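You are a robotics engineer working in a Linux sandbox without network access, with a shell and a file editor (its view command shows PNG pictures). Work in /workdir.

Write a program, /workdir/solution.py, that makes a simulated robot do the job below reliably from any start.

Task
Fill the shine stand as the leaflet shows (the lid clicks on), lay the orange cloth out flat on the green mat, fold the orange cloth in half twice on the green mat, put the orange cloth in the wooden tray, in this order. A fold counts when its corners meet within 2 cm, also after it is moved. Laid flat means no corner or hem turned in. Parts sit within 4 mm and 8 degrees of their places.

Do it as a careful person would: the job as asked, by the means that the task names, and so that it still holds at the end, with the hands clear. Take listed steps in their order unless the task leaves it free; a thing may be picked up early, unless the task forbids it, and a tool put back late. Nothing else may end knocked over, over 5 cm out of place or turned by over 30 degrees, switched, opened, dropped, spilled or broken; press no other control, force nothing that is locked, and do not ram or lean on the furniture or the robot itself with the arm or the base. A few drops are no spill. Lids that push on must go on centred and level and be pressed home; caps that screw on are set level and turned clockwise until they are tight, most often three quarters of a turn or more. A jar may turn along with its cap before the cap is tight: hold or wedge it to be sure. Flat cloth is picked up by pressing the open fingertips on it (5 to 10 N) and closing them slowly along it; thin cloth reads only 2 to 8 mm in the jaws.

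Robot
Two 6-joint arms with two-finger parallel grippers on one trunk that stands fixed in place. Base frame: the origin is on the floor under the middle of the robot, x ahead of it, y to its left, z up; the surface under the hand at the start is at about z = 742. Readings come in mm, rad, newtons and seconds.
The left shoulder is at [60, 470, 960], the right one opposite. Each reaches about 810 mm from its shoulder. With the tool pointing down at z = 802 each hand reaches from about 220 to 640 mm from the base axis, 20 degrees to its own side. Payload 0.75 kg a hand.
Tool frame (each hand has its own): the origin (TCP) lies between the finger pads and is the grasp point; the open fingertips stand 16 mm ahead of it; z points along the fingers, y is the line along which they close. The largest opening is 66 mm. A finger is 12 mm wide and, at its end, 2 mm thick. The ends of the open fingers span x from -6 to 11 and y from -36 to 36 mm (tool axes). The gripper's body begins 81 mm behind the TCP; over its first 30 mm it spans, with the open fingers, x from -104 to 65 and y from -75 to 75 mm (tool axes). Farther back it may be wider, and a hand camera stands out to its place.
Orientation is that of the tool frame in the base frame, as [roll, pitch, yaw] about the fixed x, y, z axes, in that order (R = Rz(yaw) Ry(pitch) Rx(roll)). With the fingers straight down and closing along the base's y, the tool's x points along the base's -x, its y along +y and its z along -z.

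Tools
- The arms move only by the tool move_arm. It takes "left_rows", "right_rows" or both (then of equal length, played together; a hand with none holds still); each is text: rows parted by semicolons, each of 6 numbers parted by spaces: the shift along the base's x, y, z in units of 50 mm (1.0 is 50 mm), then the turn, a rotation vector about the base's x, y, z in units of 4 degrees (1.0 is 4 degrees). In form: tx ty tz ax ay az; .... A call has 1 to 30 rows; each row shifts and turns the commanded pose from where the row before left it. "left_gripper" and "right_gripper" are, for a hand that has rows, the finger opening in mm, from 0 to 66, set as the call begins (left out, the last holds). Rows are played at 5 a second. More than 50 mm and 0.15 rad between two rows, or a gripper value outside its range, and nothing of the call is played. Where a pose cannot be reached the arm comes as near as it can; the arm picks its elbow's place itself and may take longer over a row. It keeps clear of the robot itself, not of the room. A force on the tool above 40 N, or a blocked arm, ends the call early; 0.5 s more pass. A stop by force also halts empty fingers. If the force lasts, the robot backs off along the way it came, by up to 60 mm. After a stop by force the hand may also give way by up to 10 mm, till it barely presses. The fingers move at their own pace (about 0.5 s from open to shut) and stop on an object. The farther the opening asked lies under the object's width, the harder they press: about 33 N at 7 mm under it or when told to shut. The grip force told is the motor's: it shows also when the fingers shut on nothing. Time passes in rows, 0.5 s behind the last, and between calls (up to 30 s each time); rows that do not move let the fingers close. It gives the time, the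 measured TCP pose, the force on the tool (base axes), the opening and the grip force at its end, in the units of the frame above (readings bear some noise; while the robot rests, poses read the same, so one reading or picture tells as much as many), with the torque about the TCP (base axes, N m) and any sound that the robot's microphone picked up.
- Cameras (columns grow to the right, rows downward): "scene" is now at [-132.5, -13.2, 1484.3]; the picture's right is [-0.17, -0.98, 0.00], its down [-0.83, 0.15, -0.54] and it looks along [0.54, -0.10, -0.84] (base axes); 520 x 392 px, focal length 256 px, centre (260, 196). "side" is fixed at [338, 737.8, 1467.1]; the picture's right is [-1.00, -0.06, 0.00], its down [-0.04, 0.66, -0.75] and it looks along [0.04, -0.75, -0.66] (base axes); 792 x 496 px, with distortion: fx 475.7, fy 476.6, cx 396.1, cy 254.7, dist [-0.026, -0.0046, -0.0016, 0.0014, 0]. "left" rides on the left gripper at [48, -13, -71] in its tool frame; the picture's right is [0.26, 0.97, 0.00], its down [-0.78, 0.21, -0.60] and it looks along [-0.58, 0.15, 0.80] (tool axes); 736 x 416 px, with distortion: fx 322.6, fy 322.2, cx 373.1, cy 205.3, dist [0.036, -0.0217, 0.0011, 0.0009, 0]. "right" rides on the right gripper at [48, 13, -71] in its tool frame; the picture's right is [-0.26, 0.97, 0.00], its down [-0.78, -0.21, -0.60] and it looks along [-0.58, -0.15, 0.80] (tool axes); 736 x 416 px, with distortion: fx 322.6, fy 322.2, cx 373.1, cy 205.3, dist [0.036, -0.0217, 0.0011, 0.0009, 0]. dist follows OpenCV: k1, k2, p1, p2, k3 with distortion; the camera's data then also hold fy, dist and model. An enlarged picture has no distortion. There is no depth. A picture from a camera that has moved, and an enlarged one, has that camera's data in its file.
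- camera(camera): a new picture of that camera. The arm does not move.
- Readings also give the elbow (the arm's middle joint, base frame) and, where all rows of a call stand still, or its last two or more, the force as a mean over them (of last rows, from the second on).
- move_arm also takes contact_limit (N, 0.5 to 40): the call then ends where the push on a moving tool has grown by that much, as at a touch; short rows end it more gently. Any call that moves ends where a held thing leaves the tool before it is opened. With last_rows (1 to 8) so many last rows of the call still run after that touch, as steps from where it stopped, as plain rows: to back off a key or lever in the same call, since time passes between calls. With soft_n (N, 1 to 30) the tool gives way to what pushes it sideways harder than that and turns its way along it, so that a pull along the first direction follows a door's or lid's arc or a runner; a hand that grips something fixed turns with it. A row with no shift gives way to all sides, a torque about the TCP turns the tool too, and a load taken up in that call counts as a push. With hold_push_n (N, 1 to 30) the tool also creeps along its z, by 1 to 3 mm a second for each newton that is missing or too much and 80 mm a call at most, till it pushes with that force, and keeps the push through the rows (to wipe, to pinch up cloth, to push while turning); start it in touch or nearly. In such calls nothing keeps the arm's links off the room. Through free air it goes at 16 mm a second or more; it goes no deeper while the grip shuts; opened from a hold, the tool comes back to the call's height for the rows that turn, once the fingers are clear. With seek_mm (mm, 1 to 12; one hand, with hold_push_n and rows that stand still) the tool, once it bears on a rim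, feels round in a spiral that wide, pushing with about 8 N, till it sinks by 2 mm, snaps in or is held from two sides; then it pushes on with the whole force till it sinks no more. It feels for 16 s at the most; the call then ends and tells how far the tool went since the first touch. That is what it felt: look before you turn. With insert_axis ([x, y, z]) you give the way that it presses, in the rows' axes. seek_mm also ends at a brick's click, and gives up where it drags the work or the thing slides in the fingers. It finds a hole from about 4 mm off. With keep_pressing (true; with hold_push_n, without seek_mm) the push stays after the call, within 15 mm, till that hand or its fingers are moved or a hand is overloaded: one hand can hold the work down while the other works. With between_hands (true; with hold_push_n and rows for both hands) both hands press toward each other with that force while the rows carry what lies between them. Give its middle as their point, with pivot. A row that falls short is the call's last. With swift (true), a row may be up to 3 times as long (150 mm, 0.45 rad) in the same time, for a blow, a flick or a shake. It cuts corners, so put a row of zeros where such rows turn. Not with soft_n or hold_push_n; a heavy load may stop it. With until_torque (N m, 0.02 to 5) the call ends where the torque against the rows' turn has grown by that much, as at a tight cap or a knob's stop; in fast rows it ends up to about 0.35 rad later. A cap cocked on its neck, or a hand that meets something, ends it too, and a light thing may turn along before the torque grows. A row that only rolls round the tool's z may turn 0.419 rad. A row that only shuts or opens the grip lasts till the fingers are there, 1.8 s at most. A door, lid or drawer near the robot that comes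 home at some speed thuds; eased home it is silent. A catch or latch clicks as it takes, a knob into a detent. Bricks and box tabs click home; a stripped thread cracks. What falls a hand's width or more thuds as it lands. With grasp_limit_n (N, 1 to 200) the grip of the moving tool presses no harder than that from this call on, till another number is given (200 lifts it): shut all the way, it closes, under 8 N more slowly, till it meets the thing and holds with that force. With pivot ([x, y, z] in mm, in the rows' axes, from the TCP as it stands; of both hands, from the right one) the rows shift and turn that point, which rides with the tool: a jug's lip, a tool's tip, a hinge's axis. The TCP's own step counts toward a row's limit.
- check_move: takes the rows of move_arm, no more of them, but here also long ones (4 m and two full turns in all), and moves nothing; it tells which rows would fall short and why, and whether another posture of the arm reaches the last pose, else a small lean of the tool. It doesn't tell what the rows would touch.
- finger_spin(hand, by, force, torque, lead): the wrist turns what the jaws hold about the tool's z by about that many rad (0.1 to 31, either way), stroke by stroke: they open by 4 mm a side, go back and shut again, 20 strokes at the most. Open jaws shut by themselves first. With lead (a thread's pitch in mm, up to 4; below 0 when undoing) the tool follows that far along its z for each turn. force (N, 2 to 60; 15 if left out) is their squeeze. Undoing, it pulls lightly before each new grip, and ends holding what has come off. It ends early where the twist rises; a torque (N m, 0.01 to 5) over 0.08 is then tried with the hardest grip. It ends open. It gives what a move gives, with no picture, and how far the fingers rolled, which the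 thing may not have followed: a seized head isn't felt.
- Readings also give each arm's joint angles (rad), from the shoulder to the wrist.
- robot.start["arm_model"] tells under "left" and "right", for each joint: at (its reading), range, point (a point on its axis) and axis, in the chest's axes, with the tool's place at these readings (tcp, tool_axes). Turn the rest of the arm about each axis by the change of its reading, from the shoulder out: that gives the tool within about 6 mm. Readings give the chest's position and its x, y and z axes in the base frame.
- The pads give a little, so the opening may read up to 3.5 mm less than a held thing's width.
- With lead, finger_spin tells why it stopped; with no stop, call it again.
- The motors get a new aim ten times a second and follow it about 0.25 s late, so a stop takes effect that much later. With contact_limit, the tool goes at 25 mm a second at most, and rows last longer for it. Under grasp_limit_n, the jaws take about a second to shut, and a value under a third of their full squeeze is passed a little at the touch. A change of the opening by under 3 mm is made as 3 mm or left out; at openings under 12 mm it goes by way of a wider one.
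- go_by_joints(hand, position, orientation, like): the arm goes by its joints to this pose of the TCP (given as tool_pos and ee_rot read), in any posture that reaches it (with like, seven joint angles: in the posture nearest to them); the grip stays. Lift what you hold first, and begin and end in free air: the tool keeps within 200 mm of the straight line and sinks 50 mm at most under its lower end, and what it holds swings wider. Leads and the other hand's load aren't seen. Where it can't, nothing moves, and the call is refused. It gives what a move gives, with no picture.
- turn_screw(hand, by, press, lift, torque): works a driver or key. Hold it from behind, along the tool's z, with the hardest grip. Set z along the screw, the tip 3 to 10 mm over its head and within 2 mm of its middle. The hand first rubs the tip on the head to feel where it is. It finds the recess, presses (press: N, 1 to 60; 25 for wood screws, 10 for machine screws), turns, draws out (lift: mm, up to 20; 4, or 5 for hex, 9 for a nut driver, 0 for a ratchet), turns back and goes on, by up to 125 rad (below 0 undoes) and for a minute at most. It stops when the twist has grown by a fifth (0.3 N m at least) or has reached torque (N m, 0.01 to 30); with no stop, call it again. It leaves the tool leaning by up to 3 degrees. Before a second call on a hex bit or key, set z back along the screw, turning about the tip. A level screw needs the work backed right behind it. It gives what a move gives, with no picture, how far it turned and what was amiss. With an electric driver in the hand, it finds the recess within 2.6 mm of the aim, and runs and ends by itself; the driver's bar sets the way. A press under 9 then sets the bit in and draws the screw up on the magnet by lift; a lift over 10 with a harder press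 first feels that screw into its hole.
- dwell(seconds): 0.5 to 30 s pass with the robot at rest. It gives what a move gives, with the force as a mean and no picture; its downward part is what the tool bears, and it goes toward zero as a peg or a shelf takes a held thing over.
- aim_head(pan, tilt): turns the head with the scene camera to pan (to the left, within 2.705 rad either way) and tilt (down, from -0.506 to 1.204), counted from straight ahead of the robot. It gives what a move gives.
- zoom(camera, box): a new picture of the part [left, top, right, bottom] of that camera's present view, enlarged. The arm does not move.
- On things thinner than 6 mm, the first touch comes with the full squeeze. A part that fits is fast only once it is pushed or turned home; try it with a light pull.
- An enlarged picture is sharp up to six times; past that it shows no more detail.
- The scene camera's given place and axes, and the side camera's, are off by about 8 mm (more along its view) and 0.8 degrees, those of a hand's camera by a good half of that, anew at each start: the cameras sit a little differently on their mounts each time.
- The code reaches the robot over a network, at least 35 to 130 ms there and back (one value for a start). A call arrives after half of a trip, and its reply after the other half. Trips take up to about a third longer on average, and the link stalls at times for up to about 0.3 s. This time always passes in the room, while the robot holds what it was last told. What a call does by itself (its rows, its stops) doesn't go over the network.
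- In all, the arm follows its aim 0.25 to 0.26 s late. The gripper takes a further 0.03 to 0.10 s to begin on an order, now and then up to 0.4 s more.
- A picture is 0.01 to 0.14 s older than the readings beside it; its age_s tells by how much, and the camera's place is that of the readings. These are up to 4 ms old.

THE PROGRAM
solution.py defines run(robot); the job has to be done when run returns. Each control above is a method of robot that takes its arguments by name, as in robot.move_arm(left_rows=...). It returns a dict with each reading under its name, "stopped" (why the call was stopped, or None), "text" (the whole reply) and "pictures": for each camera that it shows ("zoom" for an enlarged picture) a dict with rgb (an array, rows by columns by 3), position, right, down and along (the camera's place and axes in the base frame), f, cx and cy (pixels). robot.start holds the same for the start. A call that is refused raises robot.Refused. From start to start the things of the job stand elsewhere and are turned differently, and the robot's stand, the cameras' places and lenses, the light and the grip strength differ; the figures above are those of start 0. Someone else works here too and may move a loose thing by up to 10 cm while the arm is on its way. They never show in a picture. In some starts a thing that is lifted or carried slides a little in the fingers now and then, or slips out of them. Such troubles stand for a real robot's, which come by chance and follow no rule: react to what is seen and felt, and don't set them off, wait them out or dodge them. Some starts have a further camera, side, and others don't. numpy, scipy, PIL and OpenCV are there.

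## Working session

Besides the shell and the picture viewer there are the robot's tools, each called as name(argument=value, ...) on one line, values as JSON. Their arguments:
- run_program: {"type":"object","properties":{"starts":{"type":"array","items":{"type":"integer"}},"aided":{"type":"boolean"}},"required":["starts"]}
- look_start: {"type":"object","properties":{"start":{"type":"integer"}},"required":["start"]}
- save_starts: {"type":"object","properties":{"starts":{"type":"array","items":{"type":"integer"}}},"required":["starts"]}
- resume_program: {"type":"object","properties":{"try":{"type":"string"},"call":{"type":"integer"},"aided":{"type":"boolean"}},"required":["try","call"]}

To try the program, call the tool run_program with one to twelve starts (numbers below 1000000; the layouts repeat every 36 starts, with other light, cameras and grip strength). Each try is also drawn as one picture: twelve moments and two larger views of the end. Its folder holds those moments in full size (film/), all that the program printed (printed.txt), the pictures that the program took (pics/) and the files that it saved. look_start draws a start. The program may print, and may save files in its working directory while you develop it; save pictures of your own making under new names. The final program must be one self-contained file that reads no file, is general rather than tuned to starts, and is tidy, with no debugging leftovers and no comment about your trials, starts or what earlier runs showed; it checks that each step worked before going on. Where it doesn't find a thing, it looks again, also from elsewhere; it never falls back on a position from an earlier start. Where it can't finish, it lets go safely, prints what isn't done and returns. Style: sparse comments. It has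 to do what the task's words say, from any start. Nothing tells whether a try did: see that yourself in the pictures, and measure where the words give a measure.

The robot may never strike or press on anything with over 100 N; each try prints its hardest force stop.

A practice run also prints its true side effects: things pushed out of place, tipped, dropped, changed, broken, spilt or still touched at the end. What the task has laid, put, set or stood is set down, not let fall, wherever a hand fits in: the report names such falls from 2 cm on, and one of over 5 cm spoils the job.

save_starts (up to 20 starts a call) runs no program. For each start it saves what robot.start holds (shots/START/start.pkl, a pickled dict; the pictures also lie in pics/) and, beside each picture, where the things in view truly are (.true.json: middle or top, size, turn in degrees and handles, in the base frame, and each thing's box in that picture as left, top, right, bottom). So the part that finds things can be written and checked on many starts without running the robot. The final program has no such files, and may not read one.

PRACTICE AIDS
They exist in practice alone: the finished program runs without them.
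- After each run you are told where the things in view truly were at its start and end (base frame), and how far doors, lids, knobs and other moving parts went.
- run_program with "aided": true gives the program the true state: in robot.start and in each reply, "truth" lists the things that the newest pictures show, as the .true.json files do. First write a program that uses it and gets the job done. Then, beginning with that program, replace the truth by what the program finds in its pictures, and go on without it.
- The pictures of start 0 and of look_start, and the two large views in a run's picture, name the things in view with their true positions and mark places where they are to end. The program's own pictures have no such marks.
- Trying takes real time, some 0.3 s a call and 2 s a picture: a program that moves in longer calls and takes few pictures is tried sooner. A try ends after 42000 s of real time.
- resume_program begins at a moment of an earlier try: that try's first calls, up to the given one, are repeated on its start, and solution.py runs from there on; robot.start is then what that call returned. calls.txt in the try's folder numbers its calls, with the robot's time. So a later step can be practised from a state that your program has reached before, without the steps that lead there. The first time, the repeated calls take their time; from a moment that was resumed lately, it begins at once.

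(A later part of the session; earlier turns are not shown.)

```bash
cd /workdir && cat src/core.py
```

```text
import copy

import cv2
import numpy as np
from scipy import ndimage
from scipy.optimize import least_squares
from scipy.spatial.transform import Rotation

# ---------------------------------------------------------------- geometry (mm, rad)

UP = np.array([0.0, 0.0, 1.0])
TOOL_DOWN = np.diag([-1.0, 1.0, -1.0])
POSE_SCALE = np.array([1, 1, 1, 0.003, 0.003, 0.003])
MAT_Z = 742.0
TABLE_Z = MAT_Z - 2


def rot(vector):
    return cv2.Rodrigues(np.asarray(vector, float))[0]


def rotvec(matrix):
    return Rotation.from_matrix(matrix).as_rotvec()


def rot_y(angle):
    c, s = np.cos(angle), np.sin(angle)
    return np.array([[c, 0, s], [0, 1, 0], [-s, 0, c]])


def rot_z(angle):
    c, s = np.cos(angle), np.sin(angle)
    return np.array([[c, -s, 0], [s, c, 0], [0, 0, 1]])


def norm(vector):
    return np.linalg.norm(vector, axis=-1)


def unit(vector):
    vector = np.asarray(vector, float)
    return vector / (norm(vector)[..., None] + 1e-12)


def wrap(angle, period=2 * np.pi):
    return (angle + period / 2) % period - period / 2


def heading(vector):
    return np.arctan2(vector[1], vector[0])


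def towards(angle):
    return np.array([np.cos(angle), np.sin(angle), 0.0])


def at_height(point, z):
    return np.array([point[0], point[1], z], float)


def meet_level(origin, rays, z):
    return origin + rays * ((z - origin[2]) / np.minimum(rays[..., 2], -0.02))[..., None]


def segment(a, b, count):
    """Points along a line, and its direction at each."""
    a, b = np.array(a, float), np.array(b, float)
    steps = (np.arange(count)[:, None] + 0.5) / count
    return a + steps * (b - a), np.tile(unit(b - a), (count, 1))


def join(curves):
    return [np.concatenate(column) for column in zip(*curves)]


def rectangle(centre, half_x, half_y, count, trim=0.0):
    signs = np.array([[1, 1, 0], [-1, 1, 0], [-1, -1, 0], [1, -1, 0]])
    corners = centre + signs * [half_x, half_y, 0]
    return join(segment(a + trim * unit(b - a), b - trim * unit(b - a), count)
                for a, b in zip(corners, np.roll(corners, -1, 0)))


def circle(centre, radius, count):
    a = np.arange(count) * 2 * np.pi / count
    return (centre + radius * np.c_[np.cos(a), np.sin(a), 0 * a],
            np.c_[-np.sin(a), np.cos(a), 0 * a])


def box_distance(points, half, radius):
    """Signed distance in the plane from a rectangle that is grown by radius."""
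    out = np.abs(points[..., :2]) - half
    return norm(np.maximum(out, 0)) + np.minimum(out.max(-1), 0) - radius


class Pose:
    def __init__(self, position, axes=None):
        self.p = np.array(position, float)
        self.R = np.eye(3) if axes is None else axes

    def __matmul__(self, other):
        return Pose(self.apply(other.p), self.R @ other.R)

    def apply(self, points):
        return np.asarray(points, float) @ self.R.T + self.p

    def local(self, points):
        return (np.asarray(points, float) - self.p) @ self.R

    def inverse(self):
        return Pose(-self.p @ self.R, self.R.T)

    def shifted(self, shift):
        return Pose(self.p + shift, self.R)

    def moved(self, twist):
        return Pose(self.p + twist[:3], rot(twist[3:6]) @ self.R)

    def twist_to(self, other):
        return np.r_[other.p - self.p, rotvec(other.R @ self.R.T)]

    @property
    def yaw(self):
        return heading(self.R[:, 1]) - np.pi / 2


class Trouble(Exception):
    """A step that could not be done."""


# ---------------------------------------------------------------- pictures

class View:
    """A picture with the camera that took it."""

    def __init__(self, picture):
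        self.rgb = picture["rgb"]
        u, _, v = np.linalg.svd(np.c_[picture["right"], picture["down"], picture["along"]])
        self.pose = Pose(picture["position"], u @ v)
        self.focal = np.array([picture["f"], picture.get("fy", picture["f"])])
        self.centre = np.array([picture["cx"], picture["cy"]]) - 0.5
        self.dist = np.array(picture.get("dist", np.zeros(5)), float)
        self.size = np.array(self.rgb.shape[1::-1])
        self.hidden = np.zeros(self.rgb.shape[:2], np.uint8)

    def placed(self, pose):
        view = copy.copy(self)
        view.pose = pose
        return view

    def moved(self, twist):
        return self.placed(self.pose.moved(twist))

    def project(self, points):
        local = self.pose.local(points)
        depth = np.maximum(local[..., 2], 1e-3)
        x, y = local[..., 0] / depth, local[..., 1] / depth
        if self.dist.any():
            k1, k2, p1, p2, k3 = self.dist
            r = np.minimum(x * x + y * y, 2.2)
            gain = 1 + r * (k1 + r * (k2 + r * k3))
            a, b = np.clip(x, -2, 2), np.clip(y, -2, 2)
            x = x * gain + 2 * p1 * a * b + p2 * (r + 2 * a * a)
            y = y * gain + p1 * (r + 2 * b * b) + 2 * p2 * a * b
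        return np.stack([x, y], -1) * self.focal + self.centre

    def rays(self, pixels):
        flat = (np.asarray(pixels, float) - self.centre) / self.focal
        if self.dist.any():
            flat = cv2.undistortPoints(flat.reshape(-1, 1, 2), np.eye(3), self.dist).reshape(flat.shape)
        return np.concatenate([flat, np.ones(flat.shape[:-1] + (1,))], -1) @ self.pose.R.T

    def on_level(self, pixels, z):
        return meet_level(self.pose.p, self.rays(pixels), z)

    def inside(self, pixels, margin=0):
        return ((pixels >= margin) & (pixels <= self.size - 1 - margin)).all(-1)

    def scale(self, points):
        """Pixels to the millimetre."""
        return self.focal[0] / np.maximum(self.pose.local(points)[..., 2], 1.0)

    def across(self, points, tangents):
        """Pixels of points on a curve, and the curve's normals in the picture."""
        pixels = self.project(points)
        along = unit(self.project(points + 0.2 * tangents) - pixels)
        return pixels, np.c_[-along[:, 1], along[:, 0]]


def sample(image, pixels):
    shape = pixels.shape[:-1]
    grid = np.clip(pixels, -9999, 9999).reshape(-1, shape[-1], 2).astype(np.float32)
    values = cv2.remap(image, grid[..., 0], grid[..., 1], cv2.INTER_LINEAR, borderMode=cv2.BORDER_REPLICATE)
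    return values.reshape(shape + image.shape[2:])


def blur(image, sigma):
    return cv2.GaussianBlur(image.astype(np.float32), (0, 0), sigma)


def disc(radius):
    return cv2.getStructuringElement(cv2.MORPH_ELLIPSE, (2 * int(radius) + 1,) * 2)


def profiles(image, pixels, normals, offsets, spread=(0,)):
    """The image across a curve at each of its pixels, averaged a little along it."""
    along = np.c_[normals[:, 1], -normals[:, 0]][:, None]
    lines = pixels[:, None] + offsets[:, None] * normals[:, None]
    return np.mean([sample(image, lines + step * along) for step in spread], 0)


def peaks(scores, offsets):
    """Offset and height of the highest peak in each row."""
    best = np.clip(scores.argmax(1), 1, len(offsets) - 2)
    a, b, c = (scores[np.arange(len(scores)), best + k] for k in (-1, 0, 1))
    part = np.clip(0.5 * (a - c) / np.minimum(a - 2 * b + c, -1e-9), -1, 1)
    return offsets[best] + part * (offsets[1] - offsets[0]), np.where((b >= a) & (b >= c), b, 0)


def greenness(rgb):
    smooth = blur(rgb, 0.7) + 6
    red, green, blue = np.moveaxis(smooth, -1, 0)
    return (green - red - 2 * np.maximum(blue - 1.15 * green, 0)) / (green + red)


def largest_blob(mask):
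    count, labels, stats, _ = cv2.connectedComponentsWithStats(mask.astype(np.uint8))
    if count < 2:
        return np.zeros(mask.shape, np.uint8)
    return (labels == 1 + stats[1:, cv2.CC_STAT_AREA].argmax()).astype(np.uint8)


def outline(mask):
    contours = cv2.findContours(mask.astype(np.uint8), cv2.RETR_EXTERNAL, cv2.CHAIN_APPROX_NONE)[0]
    return max(contours, key=cv2.contourArea)[:, 0].astype(float)


def solve(residuals, start, scale, **options):
    """Robust least squares with steps sized by scale."""
    scale = np.asarray(scale, float)

    def jacobian(x):
        here = residuals(x)
        return np.array([(residuals(x + step) - here) / step.sum() for step in np.diag(scale * 0.1)]).T

    options = {"loss": "soft_l1", "max_nfev": 25, "xtol": 1e-4, "ftol": 1e-5, **options}
    return least_squares(residuals, start, jacobian, x_scale=scale, **options)


# ---------------------------------------------------------------- arms

UPPER_ARM, ELBOW_OFFSET, FOREARM, HAND = 305.85, 0.196, 300.0, 200.0
STIFFNESS = np.array([300e3, 300e3, 220e3, 100e3, 100e3, 30e3])  # N mm / rad
FINGERTIP = np.array([3.0, 0.0, 16.0])
# Calibration: joint zeros, camera shift and turn on its mount, shift of the shoulder.
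CALIBRATION_SPREAD = np.array([0.025, 0.01, 0.01, 0.05, 0.04, 0.05, 4, 4, 4, 0.008, 0.008, 0.008, 14, 14, 2.5])


class Arm:
    def __init__(self, side, start):
        self.side = side
        model = start["arm_model"][side]
        self.shoulder = np.round(np.add(model["point"][1], start["chest position"]))
        self.sense = np.sign(model["axis"][0][2])
        self.limits = np.delete(model["range"], 2, 0)
        self.calibration = np.zeros(15)
        # How far each joint's command has to lead it while it turns backward, and forward.
        self.lead = np.array([[-3, -26, -23, -4, -5, -8], [3, -4, 0, 4, 5, 8]]) / 1000
        self.drift = np.zeros(6)
        self.push = np.zeros(3)
        self.read(start)
        self.mount_as_read = self.reading.inverse() @ View(start["pictures"][side]).pose
        self.command = self.reading
        self.aim = self.pose

    def read(self, reply):
        axes = Rotation.from_euler("xyz", reply[self.side + "_ee_rot"]).as_matrix()
        self.reading = Pose(reply[self.side + "_tool_pos"], axes)
        self.cocked = reply[self.side + "_joint angles"][5] < 0  # the wrist is bent back
        self.joints = self.inverse(self.reading)
        self.opening = reply[self.side + "_opening"]
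        self.force = np.array(reply.get(self.side + "_mean force", reply[self.side + "_force"]))

    def chain(self, q):
        """Tool pose, and a point and the direction of each joint's axis."""
        waist = rot_z(self.sense * q[0])
        elbow = self.shoulder + waist @ rot_y(q[1] + ELBOW_OFFSET) @ UP * UPPER_ARM
        forearm = waist @ rot_y(q[1] + q[2]) @ rot_z(self.sense * q[3])
        wrist = elbow + forearm[:, 2] * FOREARM
        axes = forearm @ rot_y(q[4]) @ rot_z(self.sense * q[5])
        points = [self.shoulder, self.shoulder, elbow, wrist, wrist, wrist]
        directions = [self.sense * UP, waist[:, 1], waist[:, 1], self.sense * forearm[:, 2],
                      forearm[:, 1], self.sense * axes[:, 2]]
        return Pose(wrist + axes[:, 2] * HAND, axes), np.array(points), np.array(directions)

    def forward(self, q):
        return self.chain(q)[0]

    def inverse(self, pose):
        wrist = pose.p - pose.R[:, 2] * HAND - self.shoulder
        span = min(norm(wrist), UPPER_ARM + FOREARM - 0.01)
        lift = np.arccos((span ** 2 + UPPER_ARM ** 2 - FOREARM ** 2) / (2 * span * UPPER_ARM))
        bend = np.arccos((span ** 2 - UPPER_ARM ** 2 - FOREARM ** 2) / (2 * UPPER_ARM * FOREARM))
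        q0 = heading(wrist)
        q1 = np.arctan2(norm(wrist[:2]), wrist[2]) - lift - ELBOW_OFFSET
        q2 = bend + ELBOW_OFFSET
        m = (rot_z(q0) @ rot_y(q1 + q2)).T @ pose.R
        q3, q4, q5 = heading(m[:, 2]), np.arccos(np.clip(m[2, 2], -1, 1)), np.arctan2(m[2, 1], -m[2, 0])
        if self.cocked:
            q3, q4, q5 = wrap(q3 + np.pi), -q4, wrap(q5 + np.pi)
        return np.array([self.sense * q0, q1, q2, self.sense * q3, q4, self.sense * q5])

    def true_pose(self, q, calibration):
        return self.forward(q + calibration[:6]).shifted(calibration[12:])

    def mount(self, calibration):
        return self.mount_as_read.moved(calibration[6:12])

    def camera(self, q, calibration):
        return self.true_pose(q, calibration) @ self.mount(calibration)

    @property
    def pose(self):
        return self.true_pose(self.joints, self.calibration)

    def joints_for(self, pose):
        return self.inverse(pose.shifted(-self.calibration[12:])) - self.calibration[:6]

    def reaches(self, pose, margin=12.0):
        wrist = pose.p - pose.R[:, 2] * HAND - self.calibration[12:]
        return norm(wrist - self.shoulder) < UPPER_ARM + FOREARM - margin

    def overreach(self, wrists, ways):
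        """By about how many mm the wrist's places, with the tool along ways, lie beyond easy reach."""
        wrists = wrists - self.shoulder - self.calibration[12:]
        span, out = norm(wrists), unit(wrists * [1, 1, 0])
        lift = np.arccos(np.minimum(span / (UPPER_ARM + FOREARM), 1))
        pitch = np.arccos(wrists[..., 2] / span)
        forearm = out * np.sin(pitch + lift)[..., None] + UP * np.cos(pitch + lift)[..., None]
        bend = np.arccos(np.clip((forearm * ways).sum(-1), -1, 1))
        return np.max([0 * span, span - UPPER_ARM - FOREARM + 17, 200 * (0.2 - bend),
                       150 * (pitch - lift - ELBOW_OFFSET - self.calibration[1] - self.limits[1, 1] + 0.04)], 0)

    def can_take(self, pose):
        q = self.joints_for(pose)
        return (self.reaches(pose) and q[4] > 0.25
                and (q > self.limits[:, 0] + 0.08).all() and (q < self.limits[:, 1] - 0.08).all())

    def outward(self, point):
        return heading(np.asarray(point) - self.shoulder)

    def tool(self, point, yaw, lean=0.0):
        """The tool at point, turned by yaw, its fingers leaning away from the shoulder."""
        out = self.outward(point)
        return Pose(point, rot_z(out) @ rot_y(-lean) @ rot_z(yaw - out) @ TOOL_DOWN)

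    @property
    def home(self):
        return self.tool(self.shoulder + [230, 0, 70], 0.0)

    def eased(self, pose, margin=14.0):
        """The pose, leaning further where the arm would not reach it."""
        lean = rot(0.03 * np.cross(towards(self.outward(pose.p)), UP))
        for _ in range(50):
            if not self.reaches(pose, margin):
                pose = Pose(pose.p, lean @ pose.R)
        return pose

    def easy_tool(self, point, yaw, lean=0.0):
        return self.eased(self.tool(point, yaw, lean), 25)

    def straightened(self, pose, bend):
        """The pose, swung about the fingertips till the wrist is bent by just that much."""
        tip = pose.apply(FINGERTIP)
        line, long = tip - self.shoulder - self.calibration[12:], FOREARM + HAND + FINGERTIP[2]
        steeper = np.arccos((norm(line) ** 2 + long ** 2 - UPPER_ARM ** 2) / (2 * norm(line) * long))
        way = rot((steeper + bend * FOREARM / long) * unit(np.cross(UP, line))) @ unit(line)
        axes = rot(unit(np.cross(pose.R[:, 2], way)) * np.arccos(pose.R[:, 2] @ way)) @ pose.R
        return Pose(tip - axes @ FINGERTIP, axes)

    def give(self, pose):
        """How far each joint yields to a force at the tool."""
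        _, points, directions = self.chain(self.joints_for(pose))
        return np.cross(directions, pose.p - points) / STIFFNESS[:, None]

    def straining(self, pose, force):
        """The pose to aim at so as to push with force while held at pose."""
        return self.true_pose(self.joints_for(pose) + self.give(pose) @ force, self.calibration)

    def row(self, pose, push):
        """The next row, allowing for the sag, friction and give of the joints."""
        q, levers = self.joints_for(pose), self.give(pose)
        change = q - self.joints_for(self.aim) + levers @ (push - self.push)
        self.drift = np.clip(self.drift + change / 0.0015, -1, 1)
        backward, forward = self.lead[0] - [0, 0.02 * (np.sin(q[1]) - 0.2), 0, 0, 0, 0], self.lead[1]
        lead = backward + (forward - backward) * (self.drift + 1) / 2
        twist = self.command.twist_to(self.forward(q + lead + levers @ push))
        twist /= max(1, norm(twist[:3]) / 49.5, norm(twist[3:]) / 0.148)
        self.command, self.aim, self.push = self.command.moved(twist), pose, push
        return " ".join("%.5f" % v for v in np.r_[twist[:3] / 50, np.degrees(twist[3:]) / 4])

    def learn(self):
        """Adapts the leads to what a move in free air fell short by."""
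        miss = np.clip(self.joints_for(self.aim) - self.joints, -0.008, 0.008)
        self.lead += 0.45 * miss * np.array([self.drift < -0.7, self.drift > 0.7])

    def restart(self, command):
        self.aim, self.command, self.push, self.drift = self.pose, command, np.zeros(3), np.zeros(6)

    def line(self, start, goal, count):
        """Poses along a straight line; the tool turns the way that the wrist allows."""
        def split(pose):
            swing = np.cross(-UP, pose.R[:, 2])
            swing = unit(swing) * np.arccos(np.clip(-pose.R[2, 2], -1, 1))
            out = self.outward(pose.p)
            return np.r_[pose.p, swing, out + wrap(Pose(pose.p, rot(-swing) @ pose.R).yaw - out)]

        a, b = split(start), split(goal)
        if abs(wrap(b[6] - a[6])) < 1:
            b[6] = a[6] + wrap(b[6] - a[6])
        count = max(count, int(np.ceil(norm((b - a)[3:]) / 0.125)))
        return [Pose(v[:3], rot(v[3:6]) @ rot_z(v[6]) @ TOOL_DOWN) for v in np.linspace(a, b, count + 1)[1:]]


class Rig:
    """The robot, in a frame in which the mat lies level."""

    def __init__(self, robot):
        self.robot = robot
        self.left, self.right = self.arms = [Arm(side, robot.start) for side in ("left", "right")]
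        self.head = None
        self.reply = robot.start
        self.snaps = 0

    def take(self, reply):
        self.reply = reply
        self.snaps += any(line.startswith("heard") and ("snap" in line or "click" in line)
                          for line in reply["text"].splitlines())
        for arm in self.arms:
            arm.read(reply)
        return reply

    def play(self, paths, grip=None, push=None, free=True, **options):
        """Plays equally long lists of poses; each hand's push (N) goes over to push on the way."""
        count = len(next(iter(paths.values())))
        pushes = {arm: np.linspace(arm.push, np.zeros(3) if push is None else push, count + 1)[1:] for arm in paths}
        for first in range(0, count, 30):
            call = dict(options)
            for arm, poses in paths.items():
                rows = map(arm.row, poses[first:first + 30], pushes[arm][first:first + 30])
                call[arm.side + "_rows"] = ";".join(rows)
                if grip is not None:
                    call[arm.side + "_gripper"] = float(grip[arm] if isinstance(grip, dict) else grip)
            reply = self.take(self.robot.move_arm(**call))
            if reply["stopped"] or "out of reach" in reply["text"]:
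                for arm in paths:
                    self.jump(arm, arm.pose.shifted(2 * UP), arm.cocked)
                return False
        if free and push is None:
            for arm in paths:
                arm.learn()
        return True

    def move(self, routes, step=40.0, rows=1, rest=0, **options):
        """Moves each hand through its list of poses in straight lines, step mm a row."""
        paths = {arm: [arm.aim] for arm in routes}
        for goals in zip(*routes.values()):
            legs = [(arm, paths[arm][-1], goal) for arm, goal in zip(routes, goals)]
            count = max(len(arm.line(a, b, max(rows, int(np.ceil(norm(b.p - a.p) / step))))) for arm, a, b in legs)
            for arm, a, b in legs:
                paths[arm] += arm.line(a, b, count)
        return self.play({arm: path[1:] + path[-1:] * rest for arm, path in paths.items()}, **options)

    def settle(self, goals, tolerance=1.0, tries=4):
        """Corrects the hands in free air until they are at their goals."""
        for _ in range(tries):
            off = [arm for arm, goal in goals.items()
                   if norm(arm.pose.twist_to(goal) * [1, 1, 0.5, 50, 50, 20]) > tolerance]
            if not off:
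                break
            for arm in off:
                arm.aim, arm.drift = arm.pose, np.zeros(6)
            self.move({arm: [goals[arm]] for arm in off}, step=10, rest=1)

    def jump(self, arm, pose, cocked=False):
        """An absolute move, after which the commanded pose is known."""
        arm.cocked = cocked
        q = arm.joints_for(pose) + arm.lead.mean(0)
        command = arm.forward(q)
        try:
            done = not self.take(self.robot.go_by_joints(
                hand=arm.side, position=command.p.tolist(), like=np.insert(q, 2, 0).tolist(),
                orientation=Rotation.from_matrix(command.R).as_euler("xyz").tolist()))["stopped"]
        except self.robot.Refused:
            done = False
            arm.read(self.reply)
        arm.restart(command if done else arm.reading)
        return done

    def jump_near(self, arm, pose, cocked=False):
        shifts = [0, 0, 0], [0, -30, 40], [30, -60, 80], [-40, 0, 100]
        return any(self.jump(arm, pose.shifted(shift), cocked) for shift in shifts)

    def park(self, *arms):
        for arm in arms or self.arms:
            if arm.cocked or abs(arm.joints[3] + arm.joints[5]) > 2.8:
                self.jump_near(arm, arm.home)
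        self.move({arm: [arm.home] for arm in arms or self.arms})

    def head_view(self, point, radius):
        """An enlarged picture from the head that reaches radius mm to each side of point."""
        size = self.head.size
        half = np.minimum(radius * self.head.scale(point) * size / size[0], size / 2)
        centre = np.clip(self.head.project(point), half, size - half)
        box = [float(v) for v in np.r_[centre - half, centre + half]]
        return View(self.robot.zoom(camera="scene", box=box)["pictures"]["zoom"]).placed(self.head.pose)
```

```bash
cd /workdir && cat src/clothvis.py src/clear.py src/pair.py src/main.py
```

```text
from core import *
from calib import *

# ---------------------------------------------------------------- seeing the cloth

CLOTH_WIDTH, CLOTH_LENGTH = 290.0, 350.0


def chroma(rgb):
    logs = np.log(blur(rgb, 0.8) + 8)
    return logs[..., :2] - logs[..., 1:]


def cloth_mask(view, mat):
    """Orange on the mat, and where it goes on past the mat's edge."""
    pixels = np.stack(np.meshgrid(*map(np.arange, view.size)), -1)
    beyond = np.abs(mat.local(view.on_level(pixels, MAT_Z))[..., :2]).max(-1) - MAT_HALF
    tint = chroma(view.rgb)
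    red, light = tint[..., 0], blur(view.rgb[..., 0], 0.8)
    sure = cv2.erode(largest_blob((beyond < -4) & (red > 0.2) & (tint[..., 1] > 0.25)), disc(3)) > 0
    if sure.sum() < 200:
        return None
    cloth, bright = np.median(red[sure]), np.median(light[sure])
    rim = (beyond > 4) & (beyond < 14) & (light > 0.4 * bright)
    wood = np.percentile(red[rim], 40) if rim.any() else 0.4 * cloth
    green = (beyond < -4) & (red < -0.2)
    dull = np.median(light[green]) if green.any() else 0.3 * bright
    on_mat = (beyond < -1.5) & (red > 0.08) & ((light > (bright + dull) / 2) | (red > 0.6 * cloth))
    off_mat = (beyond < 90) & (red > 0.3 * wood + 0.7 * cloth) & (light > 0.75 * bright)
    mask = cv2.morphologyEx((on_mat | off_mat).astype(np.uint8), cv2.MORPH_OPEN, disc(1))
    labels = cv2.connectedComponents(mask)[1]
    return ndimage.binary_fill_holes(labels == np.bincount(labels[sure & (mask > 0)]).argmax())


def even_outline(view, mask, z):
    """The mask's outline at height z, anticlockwise, a point to the millimetre."""
    points = view.on_level(ndimage.gaussian_filter1d(outline(mask), 0.8, axis=0, mode="wrap"), z)
    if cv2.contourArea(points[:, :2].astype(np.float32), True) < 0:
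        points = points[::-1]
    points = np.r_[points, points[:1]]
    run = np.r_[0, np.cumsum(norm(np.diff(points, axis=0)))]
    return np.stack([np.interp(np.arange(0, run[-1]), run, column) for column in points.T], -1)


class Corner:
    """A corner of an outline, from straight lines fitted to either side of it."""

    def __init__(self, edge, index, span=32):
        self.index = index
        lines, self.kink = [], 0.0
        for side in (-1, 1):
            points = edge[(index + side * np.arange(5, 55)) % len(edge), :2]
            self.kink = max(self.kink, np.ptp(points @ np.linalg.svd(points - points.mean(0))[2][1]))
            points = edge[(index + side * np.arange(6, span)) % len(edge), :2]
            direction = np.linalg.svd(points - points.mean(0))[2][0]
            lines.append((points.mean(0), direction * np.sign(direction @ (points[-1] - points[0]))))
        (a, u), (b, v) = lines
        self.angle = np.arccos(np.clip(u @ v, -1, 1))
        self.inward = heading(u + v)
        meet = a + u * np.linalg.lstsq(np.c_[u, -v], b - a, rcond=None)[0][0]
        self.p = at_height(meet if norm(meet - edge[index, :2]) < 7 else edge[index], MAT_Z)
        self.bluntness = norm(meet - edge[index, :2])


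class ClothShape:
    def __init__(self, view, mask, z=MAT_Z + 2):
        self.view, self.mask = view, mask
        self.edge = edge = even_outline(view, mask, z)
        flat = edge[:, :2].astype(np.float32)
        self.area = cv2.contourArea(flat)
        moments = cv2.moments(flat)
        self.centre = np.array([moments["m10"] / moments["m00"], moments["m01"] / moments["m00"], MAT_Z])
        before, after = unit(edge - np.roll(edge, 16, 0)), unit(np.roll(edge, -16, 0) - edge)
        turn = np.arctan2(np.cross(before, after)[:, 2], (before * after).sum(1))
        sharp = (turn == ndimage.maximum_filter1d(turn, 31, mode="wrap")) & (turn > 0.8)
        self.corners = [Corner(edge, index) for index in np.flatnonzero(sharp)]

    def box(self):
        """The smallest box round the cloth: its pose, turned least from the base's axes, and its sides."""
        centre, size, angle = cv2.minAreaRect(self.edge[:, :2].astype(np.float32))
        yaw = wrap(np.radians(angle), np.pi / 2)
        swapped = abs(np.sin(np.radians(angle) - yaw)) > 0.5
        return Pose(at_height(centre, MAT_Z), rot_z(yaw)), np.array(size[::-1] if swapped else size)

    def corner_toward(self, frame, way):
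        return Corner(self.edge, (frame.local(self.edge)[:, :2] @ way).argmax())

    def extremes(self):
        """The outermost corners: near left, near right, far right, far left."""
        return [self.corner_toward(self.box()[0], way) for way in ((-1, 1), (-1, -1), (1, -1), (1, 1))]

    def edge_at(self, frame, x):
        """The outline's point at x on the frame's +y side."""
        local = frame.local(self.edge)
        y = (local[:, 1] - 9 * np.maximum(np.abs(local[:, 0] - x) - 5, 0)).max()
        return at_height(frame.apply([x, y, 0]), MAT_Z)

    def sides(self):
        """The lengths of the near, right, far and left side."""
        points = np.array([corner.p for corner in self.extremes()])
        return norm(points - np.roll(points, -1, 0))

    def creases(self, margin):
        """The area of the dark lines that tucks and edges make more than margin inside the outline."""
        scale, light = self.view.scale(self.centre), blur(self.view.rgb[..., 0], 0.7)
        dark = light < 0.7 * cv2.morphologyEx(light, cv2.MORPH_CLOSE, disc(4 * scale))
        return cv2.erode(self.mask.astype(np.uint8), disc(margin * scale))[dark].sum() / scale ** 2

    def measures(self, long, short, leeway):
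        """Whether it is about a rectangle of that size."""
        size = np.sort(self.box()[1])
        return np.abs(size - [short, long]).max() < leeway and self.area > 0.8 * size.prod()

    def is_doubled(self):
        return self.measures(CLOTH_WIDTH + 25, CLOTH_LENGTH / 2 + 13, 28)

    def is_flat(self, leeway):
        log('is_flat', I(self.sides()), I([c.kink for c in self.extremes()]), I([c.angle * 57.3 for c in self.extremes()]), int(self.creases(4)), round(self.area / 290 / 350, 3))  # DEV
        return (self.area > 0.97 * CLOTH_WIDTH * CLOTH_LENGTH and self.creases(4) < 15
                and (self.sides() > [CLOTH_WIDTH - 10 - leeway, CLOTH_LENGTH - 11 - leeway] * 2).all()
                and all(corner.kink < 6.5 + leeway and 1.2 < corner.angle < 1.85 + leeway / 16
                        for corner in self.extremes()))

    def is_folded_once(self):
        log('is_folded', I(self.sides()), int(self.creases(4)))  # DEV
        return self.creases(14) < 17 and np.abs(self.sides() - [CLOTH_WIDTH + 6, CLOTH_LENGTH / 2 + 3] * 2).max() < 19

    def still_in(self, view, mat):
        """Whether a new picture, in which the arms may hide much, has the outline in the same place."""
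        outward = np.cross(unit(np.roll(self.edge, -6, 0) - np.roll(self.edge, 6, 0)), UP)
        points = np.array([self.edge - 4 * outward, self.edge + 4 * outward])
        points = points[:, np.abs(mat.local(points[1])[:, :2]).max(1) < MAT_HALF - 3]
        red = sample(chroma(view.rgb), view.project(points))[..., 0] * [[1], [-1]]
        log('still', (red > 0.25).sum(), (red < -0.25).sum())  # DEV
        return (red < -0.25).sum() < 25 + 0.05 * (red > 0.25).sum()


def see_cloth(rig, mat, point=None, radius=330, height=2):
    for _ in range(2):
        view = rig.head_view(mat.p - [25, 0, 0] if point is None else point, radius)
        mask = cloth_mask(view, mat)
        if mask is not None:
            return ClothShape(view, mask, MAT_Z + height)
        point, radius = None, 450
    raise Trouble("the cloth was not found on the mat")


def far_corner(edge, frame, side):
    """An outline's far corner on that side of the frame; midway between those of two layers where both show."""
    local = frame.local(edge)[:, :2] * [1, side]
    near = norm(local - local[local.sum(1).argmax()]) < 24
    return at_height(edge[near][(local[near] @ [[2, 1], [1, 2]]).argmax(0)].mean(0), MAT_Z)


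def corner_under_hand(rig, arm, mat, expected):
    """Finds a corner anew that lies below the cloth which the hand holds."""
    view = hand_view(rig, arm)
    cv2.imwrite('v_low%s.png' % arm.side[0], view.rgb[..., ::-1])  # DEV
    mask = cloth_mask(view, mat)
    edge = np.empty((0, 3)) if mask is None else even_outline(view, mask, MAT_Z + 3)
    below = arm.pose.local(edge)[:, 1] * np.sign(arm.pose.R[2, 1]) < -12
    edge = edge[below & (norm(edge - expected.p) < 55)]
    return Pose(far_corner(edge, expected, 1 if arm is rig.left else -1), expected.R) if len(edge) else expected


def see_cloth_in_tray(rig, tray, earlier):
    """Finds the cloth against the wood by the tint that it had in an earlier picture."""
    view = rig.head_view(tray.p, 260)
    like = (chroma(view.rgb) > 0.72 * np.median(chroma(earlier.view.rgb)[earlier.mask], 0)).all(2)
    mask = largest_blob(cv2.morphologyEx(like.astype(np.uint8), cv2.MORPH_OPEN, disc(3)))
    if mask.sum() < 500:
        return None
    return ClothShape(view, cv2.fillConvexPoly(mask, cv2.convexHull(np.int32(outline(mask))), 1) > 0, MAT_Z + 8)
from core import *

# ---------------------------------------------------------------- clearance

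class Solid:
    """An upright box with rounded upright edges, from the table to top; a cylinder if half is zero."""

    def __init__(self, pose, half, radius, top):
        self.pose, self.half, self.radius, self.top = pose, np.array(half, float), radius, top

    def distance(self, points):
        side = box_distance(self.pose.local(points), self.half, self.radius)
        above = points[:, 2] - self.top
        return np.where((side > 0) & (above > 0), np.hypot(side, above), np.maximum(side, above))


def post(point, radius, top):
    return Solid(Pose(point), (0, 0), radius, top)


def block(low, high, pitch=14.0):
    axes = [np.linspace(a, b, int(np.ceil(abs(b - a) / pitch)) + 1) for a, b in zip(low, high)]
    return np.stack(np.meshgrid(*axes), -1).reshape(-1, 3)


HAND_BODY = [block((-38, -76, -112), (32, 76, -78)), block((-110, -24, -160), (-38, 24, -81)),
             block((30, -30, -90), (64, 30, -56)), block((-40, -38, -230), (36, 38, -112), 24)]


def hand_pieces(opening):
    """The hand as convex clouds of points in the tool's frame."""
    finger = np.concatenate([block((-5 - 0.32 * back, opening / 2, 16 - back),
                                   (10 + 0.28 * back, opening / 2 + min(2.5 + 0.57 * back, 42), 16 - back), 7)
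                             for back in (0, 4, 9, 16, 25, 36, 49, 64, 80)])
    return [finger, finger * [1, -1, 1]] + HAND_BODY


def hand_points(opening):
    return np.concatenate(hand_pieces(opening))


def hide_arm(view, arm):
    """Marks what the arm covers in a picture from the head."""
    shoulder, elbow, wrist = (block(point - 35, point + 35, 70) + arm.calibration[12:]
                              for point in arm.chain(arm.joints + arm.calibration[:6])[1][1:4])
    links = [np.r_[shoulder, elbow], np.r_[elbow, wrist]]
    for points in links + [arm.pose.apply(piece) for piece in hand_pieces(arm.opening)]:
        cv2.fillConvexPoly(view.hidden, cv2.convexHull(np.int32(np.clip(view.project(points), -9999, 9999))), 1)


def clearance(pose, solids, points):
    points = pose.apply(points)
    return min([solid.distance(points).min() for solid in solids], default=999.0)
from core import *
from clear import *

# ---------------------------------------------------------------- two hands on one hem

TILTS, ROLLS = np.radians(np.arange(-78, 79, 2.0)), np.radians(np.arange(-78, 79, 2.0))


def lean_costs(arm, tip, frame, side, tilt, roll):
    """For each tilt along the hem, the cost of the best lean across it with which the arm reaches tip."""
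    tilts, rolls = np.meshgrid(TILTS, ROLLS, indexing="ij")
    back = np.stack([np.cos(tilts) * np.sin(rolls), np.sin(tilts), np.cos(tilts) * np.cos(rolls)], -1) @ frame.R.T
    excess = arm.overreach(tip + (HAND + FINGERTIP[2]) * back, -back)
    level = 400 if tip[2] < MAT_Z + 8 else 1
    weights = (1, level) if side % 2 else (level, 1)
    cost = weights[0] * (tilts - tilt) ** 2 + weights[1] * (rolls - roll) ** 2 + 10 * excess
    return cost.min(1), ROLLS[cost.argmin(1)]


def finger_pose(frame, tip, side, tilt, roll):
    """The tool with its fingertips at tip and its bracket turned by side right angles from the frame's x."""
    axes = frame.R @ rot_y(roll) @ rot([-tilt, 0, 0]) @ rot_z(side * np.pi / 2) @ TOOL_DOWN
    return Pose(tip - axes @ FINGERTIP + 6 * abs(axes[2, 0]) * UP, axes)


def hand_at(arm, frame, spot, side, roll=0.0, tilt=0.0):
    tip = frame.apply(spot)
    costs, rolls = lean_costs(arm, tip, frame, side, tilt, roll)
    return finger_pose(frame, tip, side, TILTS[costs.argmin()], rolls[costs.argmin()])


def hands_at(arms, frame, spots, roll=0.0, sides=(1, -1), tilts=(0, 0)):
    """Poses for the hands on the frame's +y and -y side, leaning no more than reach and room ask."""
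    tips = frame.apply(spots)
    height = tips[:, 2].min() - MAT_Z
    (first, rolls_a), (second, rolls_b) = (lean_costs(arm, tip, frame, side, tilt, roll)
                                           for arm, tip, side, tilt in zip(arms, tips, sides, tilts))
    a, b = np.meshgrid(TILTS, TILTS, indexing="ij")
    room = norm(tips[0] - tips[1]) * np.cos((a + b) / 2) + np.where(a > b, 90, 220) * (a - b) - 146
    room -= 45 * (sides[0] == sides[1])
    grazing = np.maximum(np.maximum(a, -b) - 0.55 - height / 150, 0)
    i, j = np.unravel_index((first[:, None] + second + 0.02 * np.maximum(-room, 0) + 50 * grazing).argmin(), a.shape)
    return {arms[0]: finger_pose(frame, tips[0], sides[0], TILTS[i], rolls_a[i]),
            arms[1]: finger_pose(frame, tips[1], sides[1], TILTS[j], rolls_b[j])}
from fill import *
from cloth import *

# ---------------------------------------------------------------- the job

def get_ready(rig):
    """Finds the mat and calibrates the cameras and the hands on it."""
    for arm in rig.arms:
        rig.jump(arm, arm.home)
    mat = find_mat(rig)
    calibrate_hands(rig, mat)
    rig.park()
    return recentre(rig, mat)


def run(robot):
    robot = Proxy(robot)  # DEV
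    rig = Rig(robot)
    to_do = ["fill the shine stand", "lay the cloth flat and fold it twice", "put the cloth in the tray"]
    try:
        mat = get_ready(rig)
        TM.append(np.array(robot.truth['green mat']['top'])); side_init(rig)  # DEV
        filling = Filling(rig, mat)
        filling.fill()
        to_do.pop(0)
        folding = Folding(rig, mat, filling.solids()[1:])
        folding.fold()
        to_do.pop(0)
        folding.put_away()
        print("The job is done.")
        log('DONE')  # DEV
    except (Trouble, robot.Refused) as trouble:
        print("Stopped: %s. Not done: %s." % (trouble, "; ".join(to_do)))
        log('TROUBLE', trouble)  # DEV
        let_go(rig)
```

```bash
cd /workdir && cat src/fill.py
```

```text
from devlib import *
from calib import *
from things import *
from clear import *

# ---------------------------------------------------------------- filling the stand

POCKET_FLOOR, HOLDER_TOP, LID_SEAT = 8.0, 28.0, 21.0
PAD = np.array([2.5, 0.0, 10.0])
ROBOT_BASE = Solid(Pose([-120, 0, 0]), (300, 700), 0, 870)
DOUBT = []  # DEV


class Part:
    """A loose part: where the fingertips take it, and its seat and the rim round that on the stand."""

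    def __init__(self, kind, width, tip_z, spot, seat_z, rim_z, foot=TABLE_Z):
        self.kind, self.width, self.tip_z, self.foot = kind, width, tip_z, foot
        self.seat, self.depth = at_height(spot, seat_z), rim_z - seat_z
        self.rise = kind.height - tip_z + 14
        self.pose = self.doubted = None
        half = kind.half + kind.radius
        self.points = (block(np.r_[-half, 0], np.r_[half, kind.height], 10) if kind.period
                       else lathe((kind.radius, 0), (kind.radius, kind.height))[::3])

    @property
    def solid(self):
        return Solid(self.pose, self.kind.half, self.kind.radius, self.pose.p[2] + self.kind.height)

    def grip(self, yaw, tilt, shift):
        """The tool's pose in the part's frame."""
        axes = rot_z(yaw) @ rot_y(-tilt) @ TOOL_DOWN
        height = self.tip_z + 6 * np.cos(tilt) + 6 * abs(np.sin(tilt))
        return Pose(height * UP + shift * towards(yaw) - axes @ PAD, axes)


class Filling:
    def __init__(self, rig, mat):
        self.rig, self.mat, self.arm = rig, mat, rig.left
        self.tin = Part(TIN, 52, 13, TIN_POCKET, POCKET_FLOOR, STAND_TOP)
        self.lid = Part(LID, 54, 2, TIN_POCKET, POCKET_FLOOR + LID_SEAT, POCKET_FLOOR + TIN.height)
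        self.brush = Part(BRUSH, 34, 15, SLOT, POCKET_FLOOR, STAND_TOP)
        self.bottle = Part(BOTTLE, 31, 28, BOTTLE_POCKET, POCKET_FLOOR, STAND_TOP)
        self.dauber = Part(DAUBER, 24, 82, BUSH, POCKET_FLOOR, BUSH_TOP, foot=TABLE_Z + 4)
        self.parts = [self.tin, self.lid, self.brush, self.bottle, self.dauber]
        self.middle = mat.apply([-40, 340, 0])
        self.stand, self.fixed = None, [ROBOT_BASE]

    def solids(self, but=None):
        return self.fixed + [part.solid for part in self.parts if part is not but and part.pose]

    def look(self, point, yaw, distance=190.0):
        """A picture from the hand with point in the clear space beyond the fingertips."""
        arm = self.arm
        pose = arm.easy_tool(point + distance * UP, yaw)
        for _ in range(4):
            camera = pose @ arm.mount(arm.calibration)
            pose = arm.easy_tool(pose.p + point - camera.apply(distance * unit([0, -0.25, 1])), yaw)
            pose = arm.easy_tool(at_height(pose.p, max(pose.p[2], TABLE_Z + 145)), yaw)
        self.rig.move({arm: [pose]}, grip=66, rest=3)
        return hand_view(self.rig, arm)

    def close_views(self, point):
        views = [self.look(point, self.arm.outward(point) + turn) for turn in (-0.9, 0.4)]
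        self.rig.park(self.arm)
        return views

    def head_view(self, point, radius):
        view = self.rig.head_view(point, radius)
        hide_arm(view, self.arm)
        return view

    def outlooks(self):
        """Views of the stand's surroundings, each with the half sides of what to search in it."""
        yield self.head_view(self.middle + 20 * UP, 330), (260, 280)
        yield self.head_view(self.middle + 20 * UP, 450), (330, 400)
        for shift in ((-90, -70, 0), (-90, 80, 0), (70, 80, 0), (70, -70, 0)):
            view = self.look(self.middle + shift, self.arm.outward(self.middle + shift), 260)
            self.rig.park(self.arm)
            yield view, (330, 400)

    def locate(self, part, view, half):
        """Finds a loose part on the table or on top of the stand."""
        pose, support = part.kind.search(view, self.middle, half, part.foot)
        if pose:
            top = view.project(pose.p + part.kind.height * UP)
            raised = view.on_level(top, TABLE_Z + STAND_TOP + part.kind.height)
            if box_distance(self.stand.local(raised), STAND.half, 0) < 0:
                pose, support = part.kind.search(view, raised, (90, 90), TABLE_Z + STAND_TOP)
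        log('   ', part.kind.name, round(support, 2), end='')  # DEV
        if support > part.kind.enough:
            part.pose = pose
        return support > part.kind.enough

    def survey(self, first):
        """Looks for the parts from first on."""
        for view, half in self.outlooks():
            found = [self.locate(part, view, half) for part in self.parts[self.parts.index(first):]]
            log()  # DEV
            if found[0]:
                return view
            keep('lost', view)  # DEV
        raise Trouble("the %s was not found" % first.kind.name)

    def find_stand(self):
        for view, half in self.outlooks():
            self.stand, support = STAND.search(view, self.middle, half)
            if support > STAND.enough:
                break
        else:
            raise Trouble("the shine stand was not found")
        plate = find_plate(view, self.middle, (300, 400))
        self.survey(self.dauber)
        pose, support = STAND.refine(self.close_views(self.stand.p + STAND_TOP * UP), self.stand)
        log('stand', round(support, 2), self.mat.local(self.stand.p), self.mat.local(pose.p), round((pose.yaw - self.mat.yaw) * 57, 2))  # DEV
        if support > STAND.enough:
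            self.stand = pose
        self.fixed += [Solid(self.stand, STAND.half, 0, TABLE_Z + STAND_TOP),
                       post(self.stand.apply(at_height(BUSH, 0)), 12, TABLE_Z + BUSH_TOP),
                       Solid(Pose(self.dauber.pose.p, self.mat.R), (20, 20), 0, TABLE_Z + HOLDER_TOP + 2)]
        if plate:
            self.fixed += [Solid(*plate, 1, TABLE_Z + 9), Solid(plate[0], plate[1] - 15, 0, TABLE_Z + 28)]

    def goal(self, part):
        if part is self.lid:
            return Pose(self.tin.pose.p + LID_SEAT * UP)
        return self.stand @ Pose(part.seat, rot_z(np.pi / 2))

    def plan(self, part):
        """The grip and the part's pose in its seat that leave the hand most room."""
        arm, goal, solids = self.arm, self.goal(part), self.solids(part)
        turns = np.radians(np.arange(0, 360, 180 if part.kind.period else 15))
        wide, narrow = hand_points(min(66, part.width + 14)), hand_points(min(66, part.width + 8))

        def merit(tool, points, others):
            if not (arm.can_take(tool) and arm.can_take(tool.shifted(45 * UP))):
                return -np.inf
            q = arm.joints_for(tool)
            strain = 0.5 * q[5] ** 2 + 2 * q[3] ** 2 + 25 * max(0, q[1] - 0.85)
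            return min(clearance(tool, others, points), 12) - strain

        best = (-np.inf,)
        for shift in (0, 12, -12) if part.kind.period else (0,):
            for tilt in np.radians([0, 8, -8, 16, -16, 22, -22, 28, -28, 34, -34, 40, -40, 48, 56]):
                grips = [part.grip(turn, tilt, shift) for turn in turns]
                taking = np.array([merit(part.pose @ grip, wide, solids) for grip in grips])
                setting = np.array([merit(goal @ grip, narrow, solids[:1] + solids[2:]) for grip in grips])
                score = (min(taking.max(), setting.max()) + 0.2 * (taking.max() + setting.max())
                         - 8 * abs(tilt) - 0.05 * abs(shift))
                if score > best[0]:
                    best = score, grips[taking.argmax()], turns[setting.argmax()] - turns[taking.argmax()]
                    chosen = np.round([score, taking.max(), setting.max(), shift, tilt * 57.3])  # DEV
        if best[0] == -np.inf:
            raise Trouble("the %s is out of reach" % part.kind.name)
        log('plan', part.kind.name, chosen)  # DEV
        return best[1], goal @ Pose(np.zeros(3), rot_z(best[2]))

    def travel(self, goal, points, solids, **options):
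        """Goes to goal at the lowest height at which points, in the tool's frame, pass over everything."""
        arm = self.arm
        for lift in range(0, 160, 8):
            ends = [Pose(at_height(pose.p, max(arm.aim.p[2], goal.p[2]) + lift), pose.R) for pose in (arm.aim, goal)]
            if min(clearance(pose, solids, points) for pose in arm.line(*ends, 24)) > 9:
                break
        return self.rig.move({arm: ends + [goal]}, step=30, rest=3, **options)

    def withdraw(self, rise):
        arm = self.arm
        top = at_height(arm.aim.p, max(arm.aim.p[2] + rise + 10, TABLE_Z + 160))
        way = [arm.aim.shifted(rise * UP), arm.easy_tool(top, arm.aim.yaw), arm.home]
        if not self.rig.move({arm: way}, free=False):
            self.rig.move({arm: [arm.easy_tool(top, arm.aim.yaw), arm.home]})

    def holds(self, part):
        return abs(self.arm.opening - part.width) < 5

    def take(self, part):
        """Grips the part; returns the grip and the part's pose in its seat, or None."""
        rig, arm = self.rig, self.arm
        overview = self.survey(part)
        grip, goal = self.plan(part)
        expected, opening = part.pose, min(66, part.width + 14)
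        if not self.travel((expected @ grip).shifted(part.rise * UP), hand_points(66), self.solids(), grip=66):
            return None
        view = hand_view(rig, arm)
        turn = 0.03 if part.kind.period else 0
        pose, support = fit_pose([view], part.kind.pieces, expected, [1, 1, 1, 0, 0, turn])
        log('  near', round(support, 2), pose.p - expected.p, ptruth(rig, self.mat, part.kind, pose))  # DEV
        keep(part.kind.name + ' near', view, pose)  # DEV
        if support < 0.45 or norm(expected.twist_to(pose) * [1, 1, 1, 0, 0, 60]) > 5:
            # It has been moved, or it lies askew: that shows if it is found in the same place again.
            again = part.doubted is not None and norm(part.doubted - expected.p) < 3
            part.doubted = expected.p
            if not again:
                return None
            pose, support = fit_pose([view, overview], part.kind.pieces, expected, [5, 5, 5, 0.15, 0.15, 3 * turn],
                                     (12, 8, 5, 3, 1.5))
            log('  askew', round(support, 2), expected.twist_to(pose) * S6, ptruth(rig, self.mat, part.kind, pose))  # DEV
        if support > 0.45:
            part.pose = pose
        tool = part.pose @ grip
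        rig.move({arm: [tool.shifted((part.rise - 8) * UP)]}, grip=opening)
        rig.settle({arm: tool.shifted((part.rise - 9) * UP)}, 1.5, 2)
        if rig.move({arm: [tool]}, step=8, rest=1) and arm.pose.p[2] < tool.p[2] + 4:
            rig.move({arm: [tool]}, grip=0, grasp_limit_n=25, free=False)
            st(rig, '  shut', arm)  # DEV
            if self.holds(part):
                grip = part.pose.inverse() @ arm.pose
                return grip.shifted(-grip.R[:, 1] * (grip.p @ grip.R[:, 1])), goal
            rig.move({arm: [tool]}, grip=opening, free=False)
        return None

    def in_hand(self, part, grip):
        """Where the tool is on the held part, as the hand and the head see it."""
        arm = self.arm
        middle = arm.pose.apply(grip.local(part.kind.height / 2 * UP))
        views = [hand_view(self.rig, arm), self.head_view(middle, 140)]
        local = [view.placed(arm.pose.inverse() @ view.pose) for view in views]
        # The dauber's wooden shaft hangs before wood and brass.
        pieces = [(grip.local(points), ANY_EDGE if part is self.dauber and tint is YELLOW else tint)
                  for points, tint in part.kind.pieces]
        spread = [3, 0.5, 2, 0 if part is self.brush else 0.005, 0.06, 0.005]
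        slip, support = max((fit_pose(local, pieces, Pose(np.zeros(3)), spread, reaches, PAD)
                             for reaches in ((3, 1.5, 0.8), (6, 3, 1.5, 0.8), (14, 9, 6, 3, 1.5, 0.8))),
                            key=lambda fit: fit[1])
        log('  in hand', round(support, 2), slip.apply(PAD) - PAD, np.degrees(rotvec(slip.R)), ptruth(self.rig, self.mat, part.kind, arm.pose @ slip @ grip.inverse()))  # DEV
        keep(part.kind.name + ' held', views, arm.pose, grip, slip)  # DEV
        return grip @ slip.inverse() if support > 0.3 else grip

    def insert(self, tool, depth):
        """Lowers the held part by depth past a rim, stirring where it catches."""
        rig, arm = self.rig, self.arm
        tool = tool.shifted(-0.8 * towards(arm.outward(tool.p)))
        rig.move({arm: [tool.shifted((depth + 4) * UP)]}, step=5, rest=1)
        rig.settle({arm: tool.shifted((depth + 3) * UP)}, 1.0, 2)
        height, radii = depth, [3.5, 2.5, 2.5, 1.5]
        ways = np.r_[circle(np.zeros(3), 1, 12)[0], np.zeros((1, 3))]
        for _ in range(8):
            level = tool.shifted((height - 4.5 if height > max(depth - 7, 3) else -1.5) * UP)
            rig.move({arm: [level]}, step=2.5, rest=1, free=False)
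            height = arm.pose.p[2] - tool.p[2]
            st(rig, '  down %.1f' % height, arm)  # DEV
            if height < 2.5 or not radii or arm.opening < 5:
                break
            if arm.pose.p[2] > level.p[2] + 2:
                radius = radii.pop()
                rig.play({arm: [arm.straining(tool.shifted(height * UP + radius * way), 2.5 * way - 4.5 * UP)
                                for way in ways]}, free=False)
                height = arm.pose.p[2] - tool.p[2]
                st(rig, '  stir', arm)  # DEV
        return height < 2.5 and arm.opening > 5

    def carry(self, part, grip, goal, depth):
        """Brings the held part into a seat of that depth; returns the last grip and whether it sank home."""
        rig, arm = self.rig, self.arm
        rig.move({arm: [arm.aim.shifted((36 if part is self.dauber else 12) * UP)]}, step=8, free=False)
        for _ in range(4):
            points = np.r_[hand_points(part.width), grip.local(part.points)]
            if self.holds(part):
                self.travel((goal @ grip).shifted((depth + 12) * UP), points, self.solids(part))
            if not self.holds(part):
                break
            grip = self.in_hand(part, grip)
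            if self.insert(goal @ grip, depth):
                return grip, True
            peek(rig, goal.p + 25 * UP, 90)  # DEV
        return grip, False

    def press_lid(self, snaps):
        """Presses on the lid with the shut fingertips until it clicks."""
        rig, arm = self.rig, self.arm
        top = self.lid.pose.p + LID.height * UP
        tool = arm.easy_tool(top, arm.outward(top))
        tool = tool.shifted(-tool.R @ FINGERTIP)
        rig.move({arm: [tool.shifted(12 * UP)]}, grip=0, rest=3)
        rig.move({arm: [tool.shifted(1.5 * UP)]}, step=3, free=False)
        for force in (8, 16, 23, 29, 34, 38):
            if not rig.move({arm: [arm.aim]}, rows=3, rest=1, push=-force * UP) or rig.snaps > snaps:
                break
        st(rig, '  pressed %d' % force, arm)  # DEV
        rig.move({arm: [tool.shifted(3 * UP), tool.shifted(25 * UP)]}, rows=3, free=False)
        rig.move({arm: [arm.aim]}, grip=66, rest=2, free=False)

    def sits(self, part, goal, views):
        """Whether the pictures show the part in its seat."""
        if part is self.dauber:
            pose, support = fit_pose(views, DAUBER.pieces[:1], goal, [0, 0, 1.5, 0.05, 0.05, 0], (9, 5, 3, 1.5))
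        else:
            turns = [0, 0.02, 0.02] if part is self.brush else [0.02, 0.02, 0]
            pose, support = fit_pose(views, part.kind.pieces, goal, [1.5, 1.5, 1.5] + turns)
        middle = part.kind.height / 2 * UP
        log('  placed', round(support, 2), pose.apply(middle) - goal.apply(middle), goal.twist_to(pose)[3:] * 57, ptruth(self.rig, self.mat, part.kind, goal))  # DEV
        keep(part.kind.name + ' placed', views, pose)  # DEV
        part.pose = Pose(at_height(pose.apply(middle), goal.p[2]), goal.R)
        return (support > 0.3 and norm(pose.apply(middle) - goal.apply(middle)) < 5
                and norm(goal.twist_to(pose)[3:]) < 0.12)

    def checked(self, part, goal, view):
        """Whether the part is in its seat; in doubt it is looked at from two more sides."""
        overview = self.head_view(goal.p + 30 * UP, 140)
        if self.sits(part, goal, [view, overview]):
            if DOUBT: log('  DOUBT', self.sits(part, goal, self.close_views(goal.p + part.kind.height * UP) + [overview]))  # DEV
            return True
        return self.sits(part, goal, self.close_views(goal.p + part.kind.height * UP) + [overview])

    def put(self, part):
        rig, arm = self.rig, self.arm
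        taken = self.take(part)
        if not taken:
            self.withdraw(part.rise)
            return False
        (grip, goal), snaps = taken, rig.snaps
        grip, home = self.carry(part, grip, goal, part.depth)
        if self.holds(part) and not home:
            self.carry(part, grip, part.pose, TABLE_Z + HOLDER_TOP - part.foot if part is self.dauber else 3)
        if self.holds(part):
            rig.move({arm: [arm.pose]}, rows=2, push=-2 * UP)
            rig.move({arm: [arm.aim]}, grip=min(66, part.width + 10), free=False)
        rig.move({arm: [arm.aim.shifted(part.rise * UP)]}, step=12, rest=3, free=False)
        if home and part is self.lid:
            part.pose = goal
            self.press_lid(snaps)
            home = rig.snaps > snaps
        view = hand_view(rig, arm)
        self.withdraw(20)
        return home and self.checked(part, goal, view)

    def fill(self):
        self.find_stand()
        for part in self.parts:
            if not any(self.put(part) for _ in range(5)):
                raise Trouble("the %s could not be set in its place" % part.kind.name)
        log('ALL FILLED'); snap(self.rig, 'stand', self.stand.p + 30 * UP, 200); checkpoint(self.rig, self.mat, 'filled')  # DEV
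```

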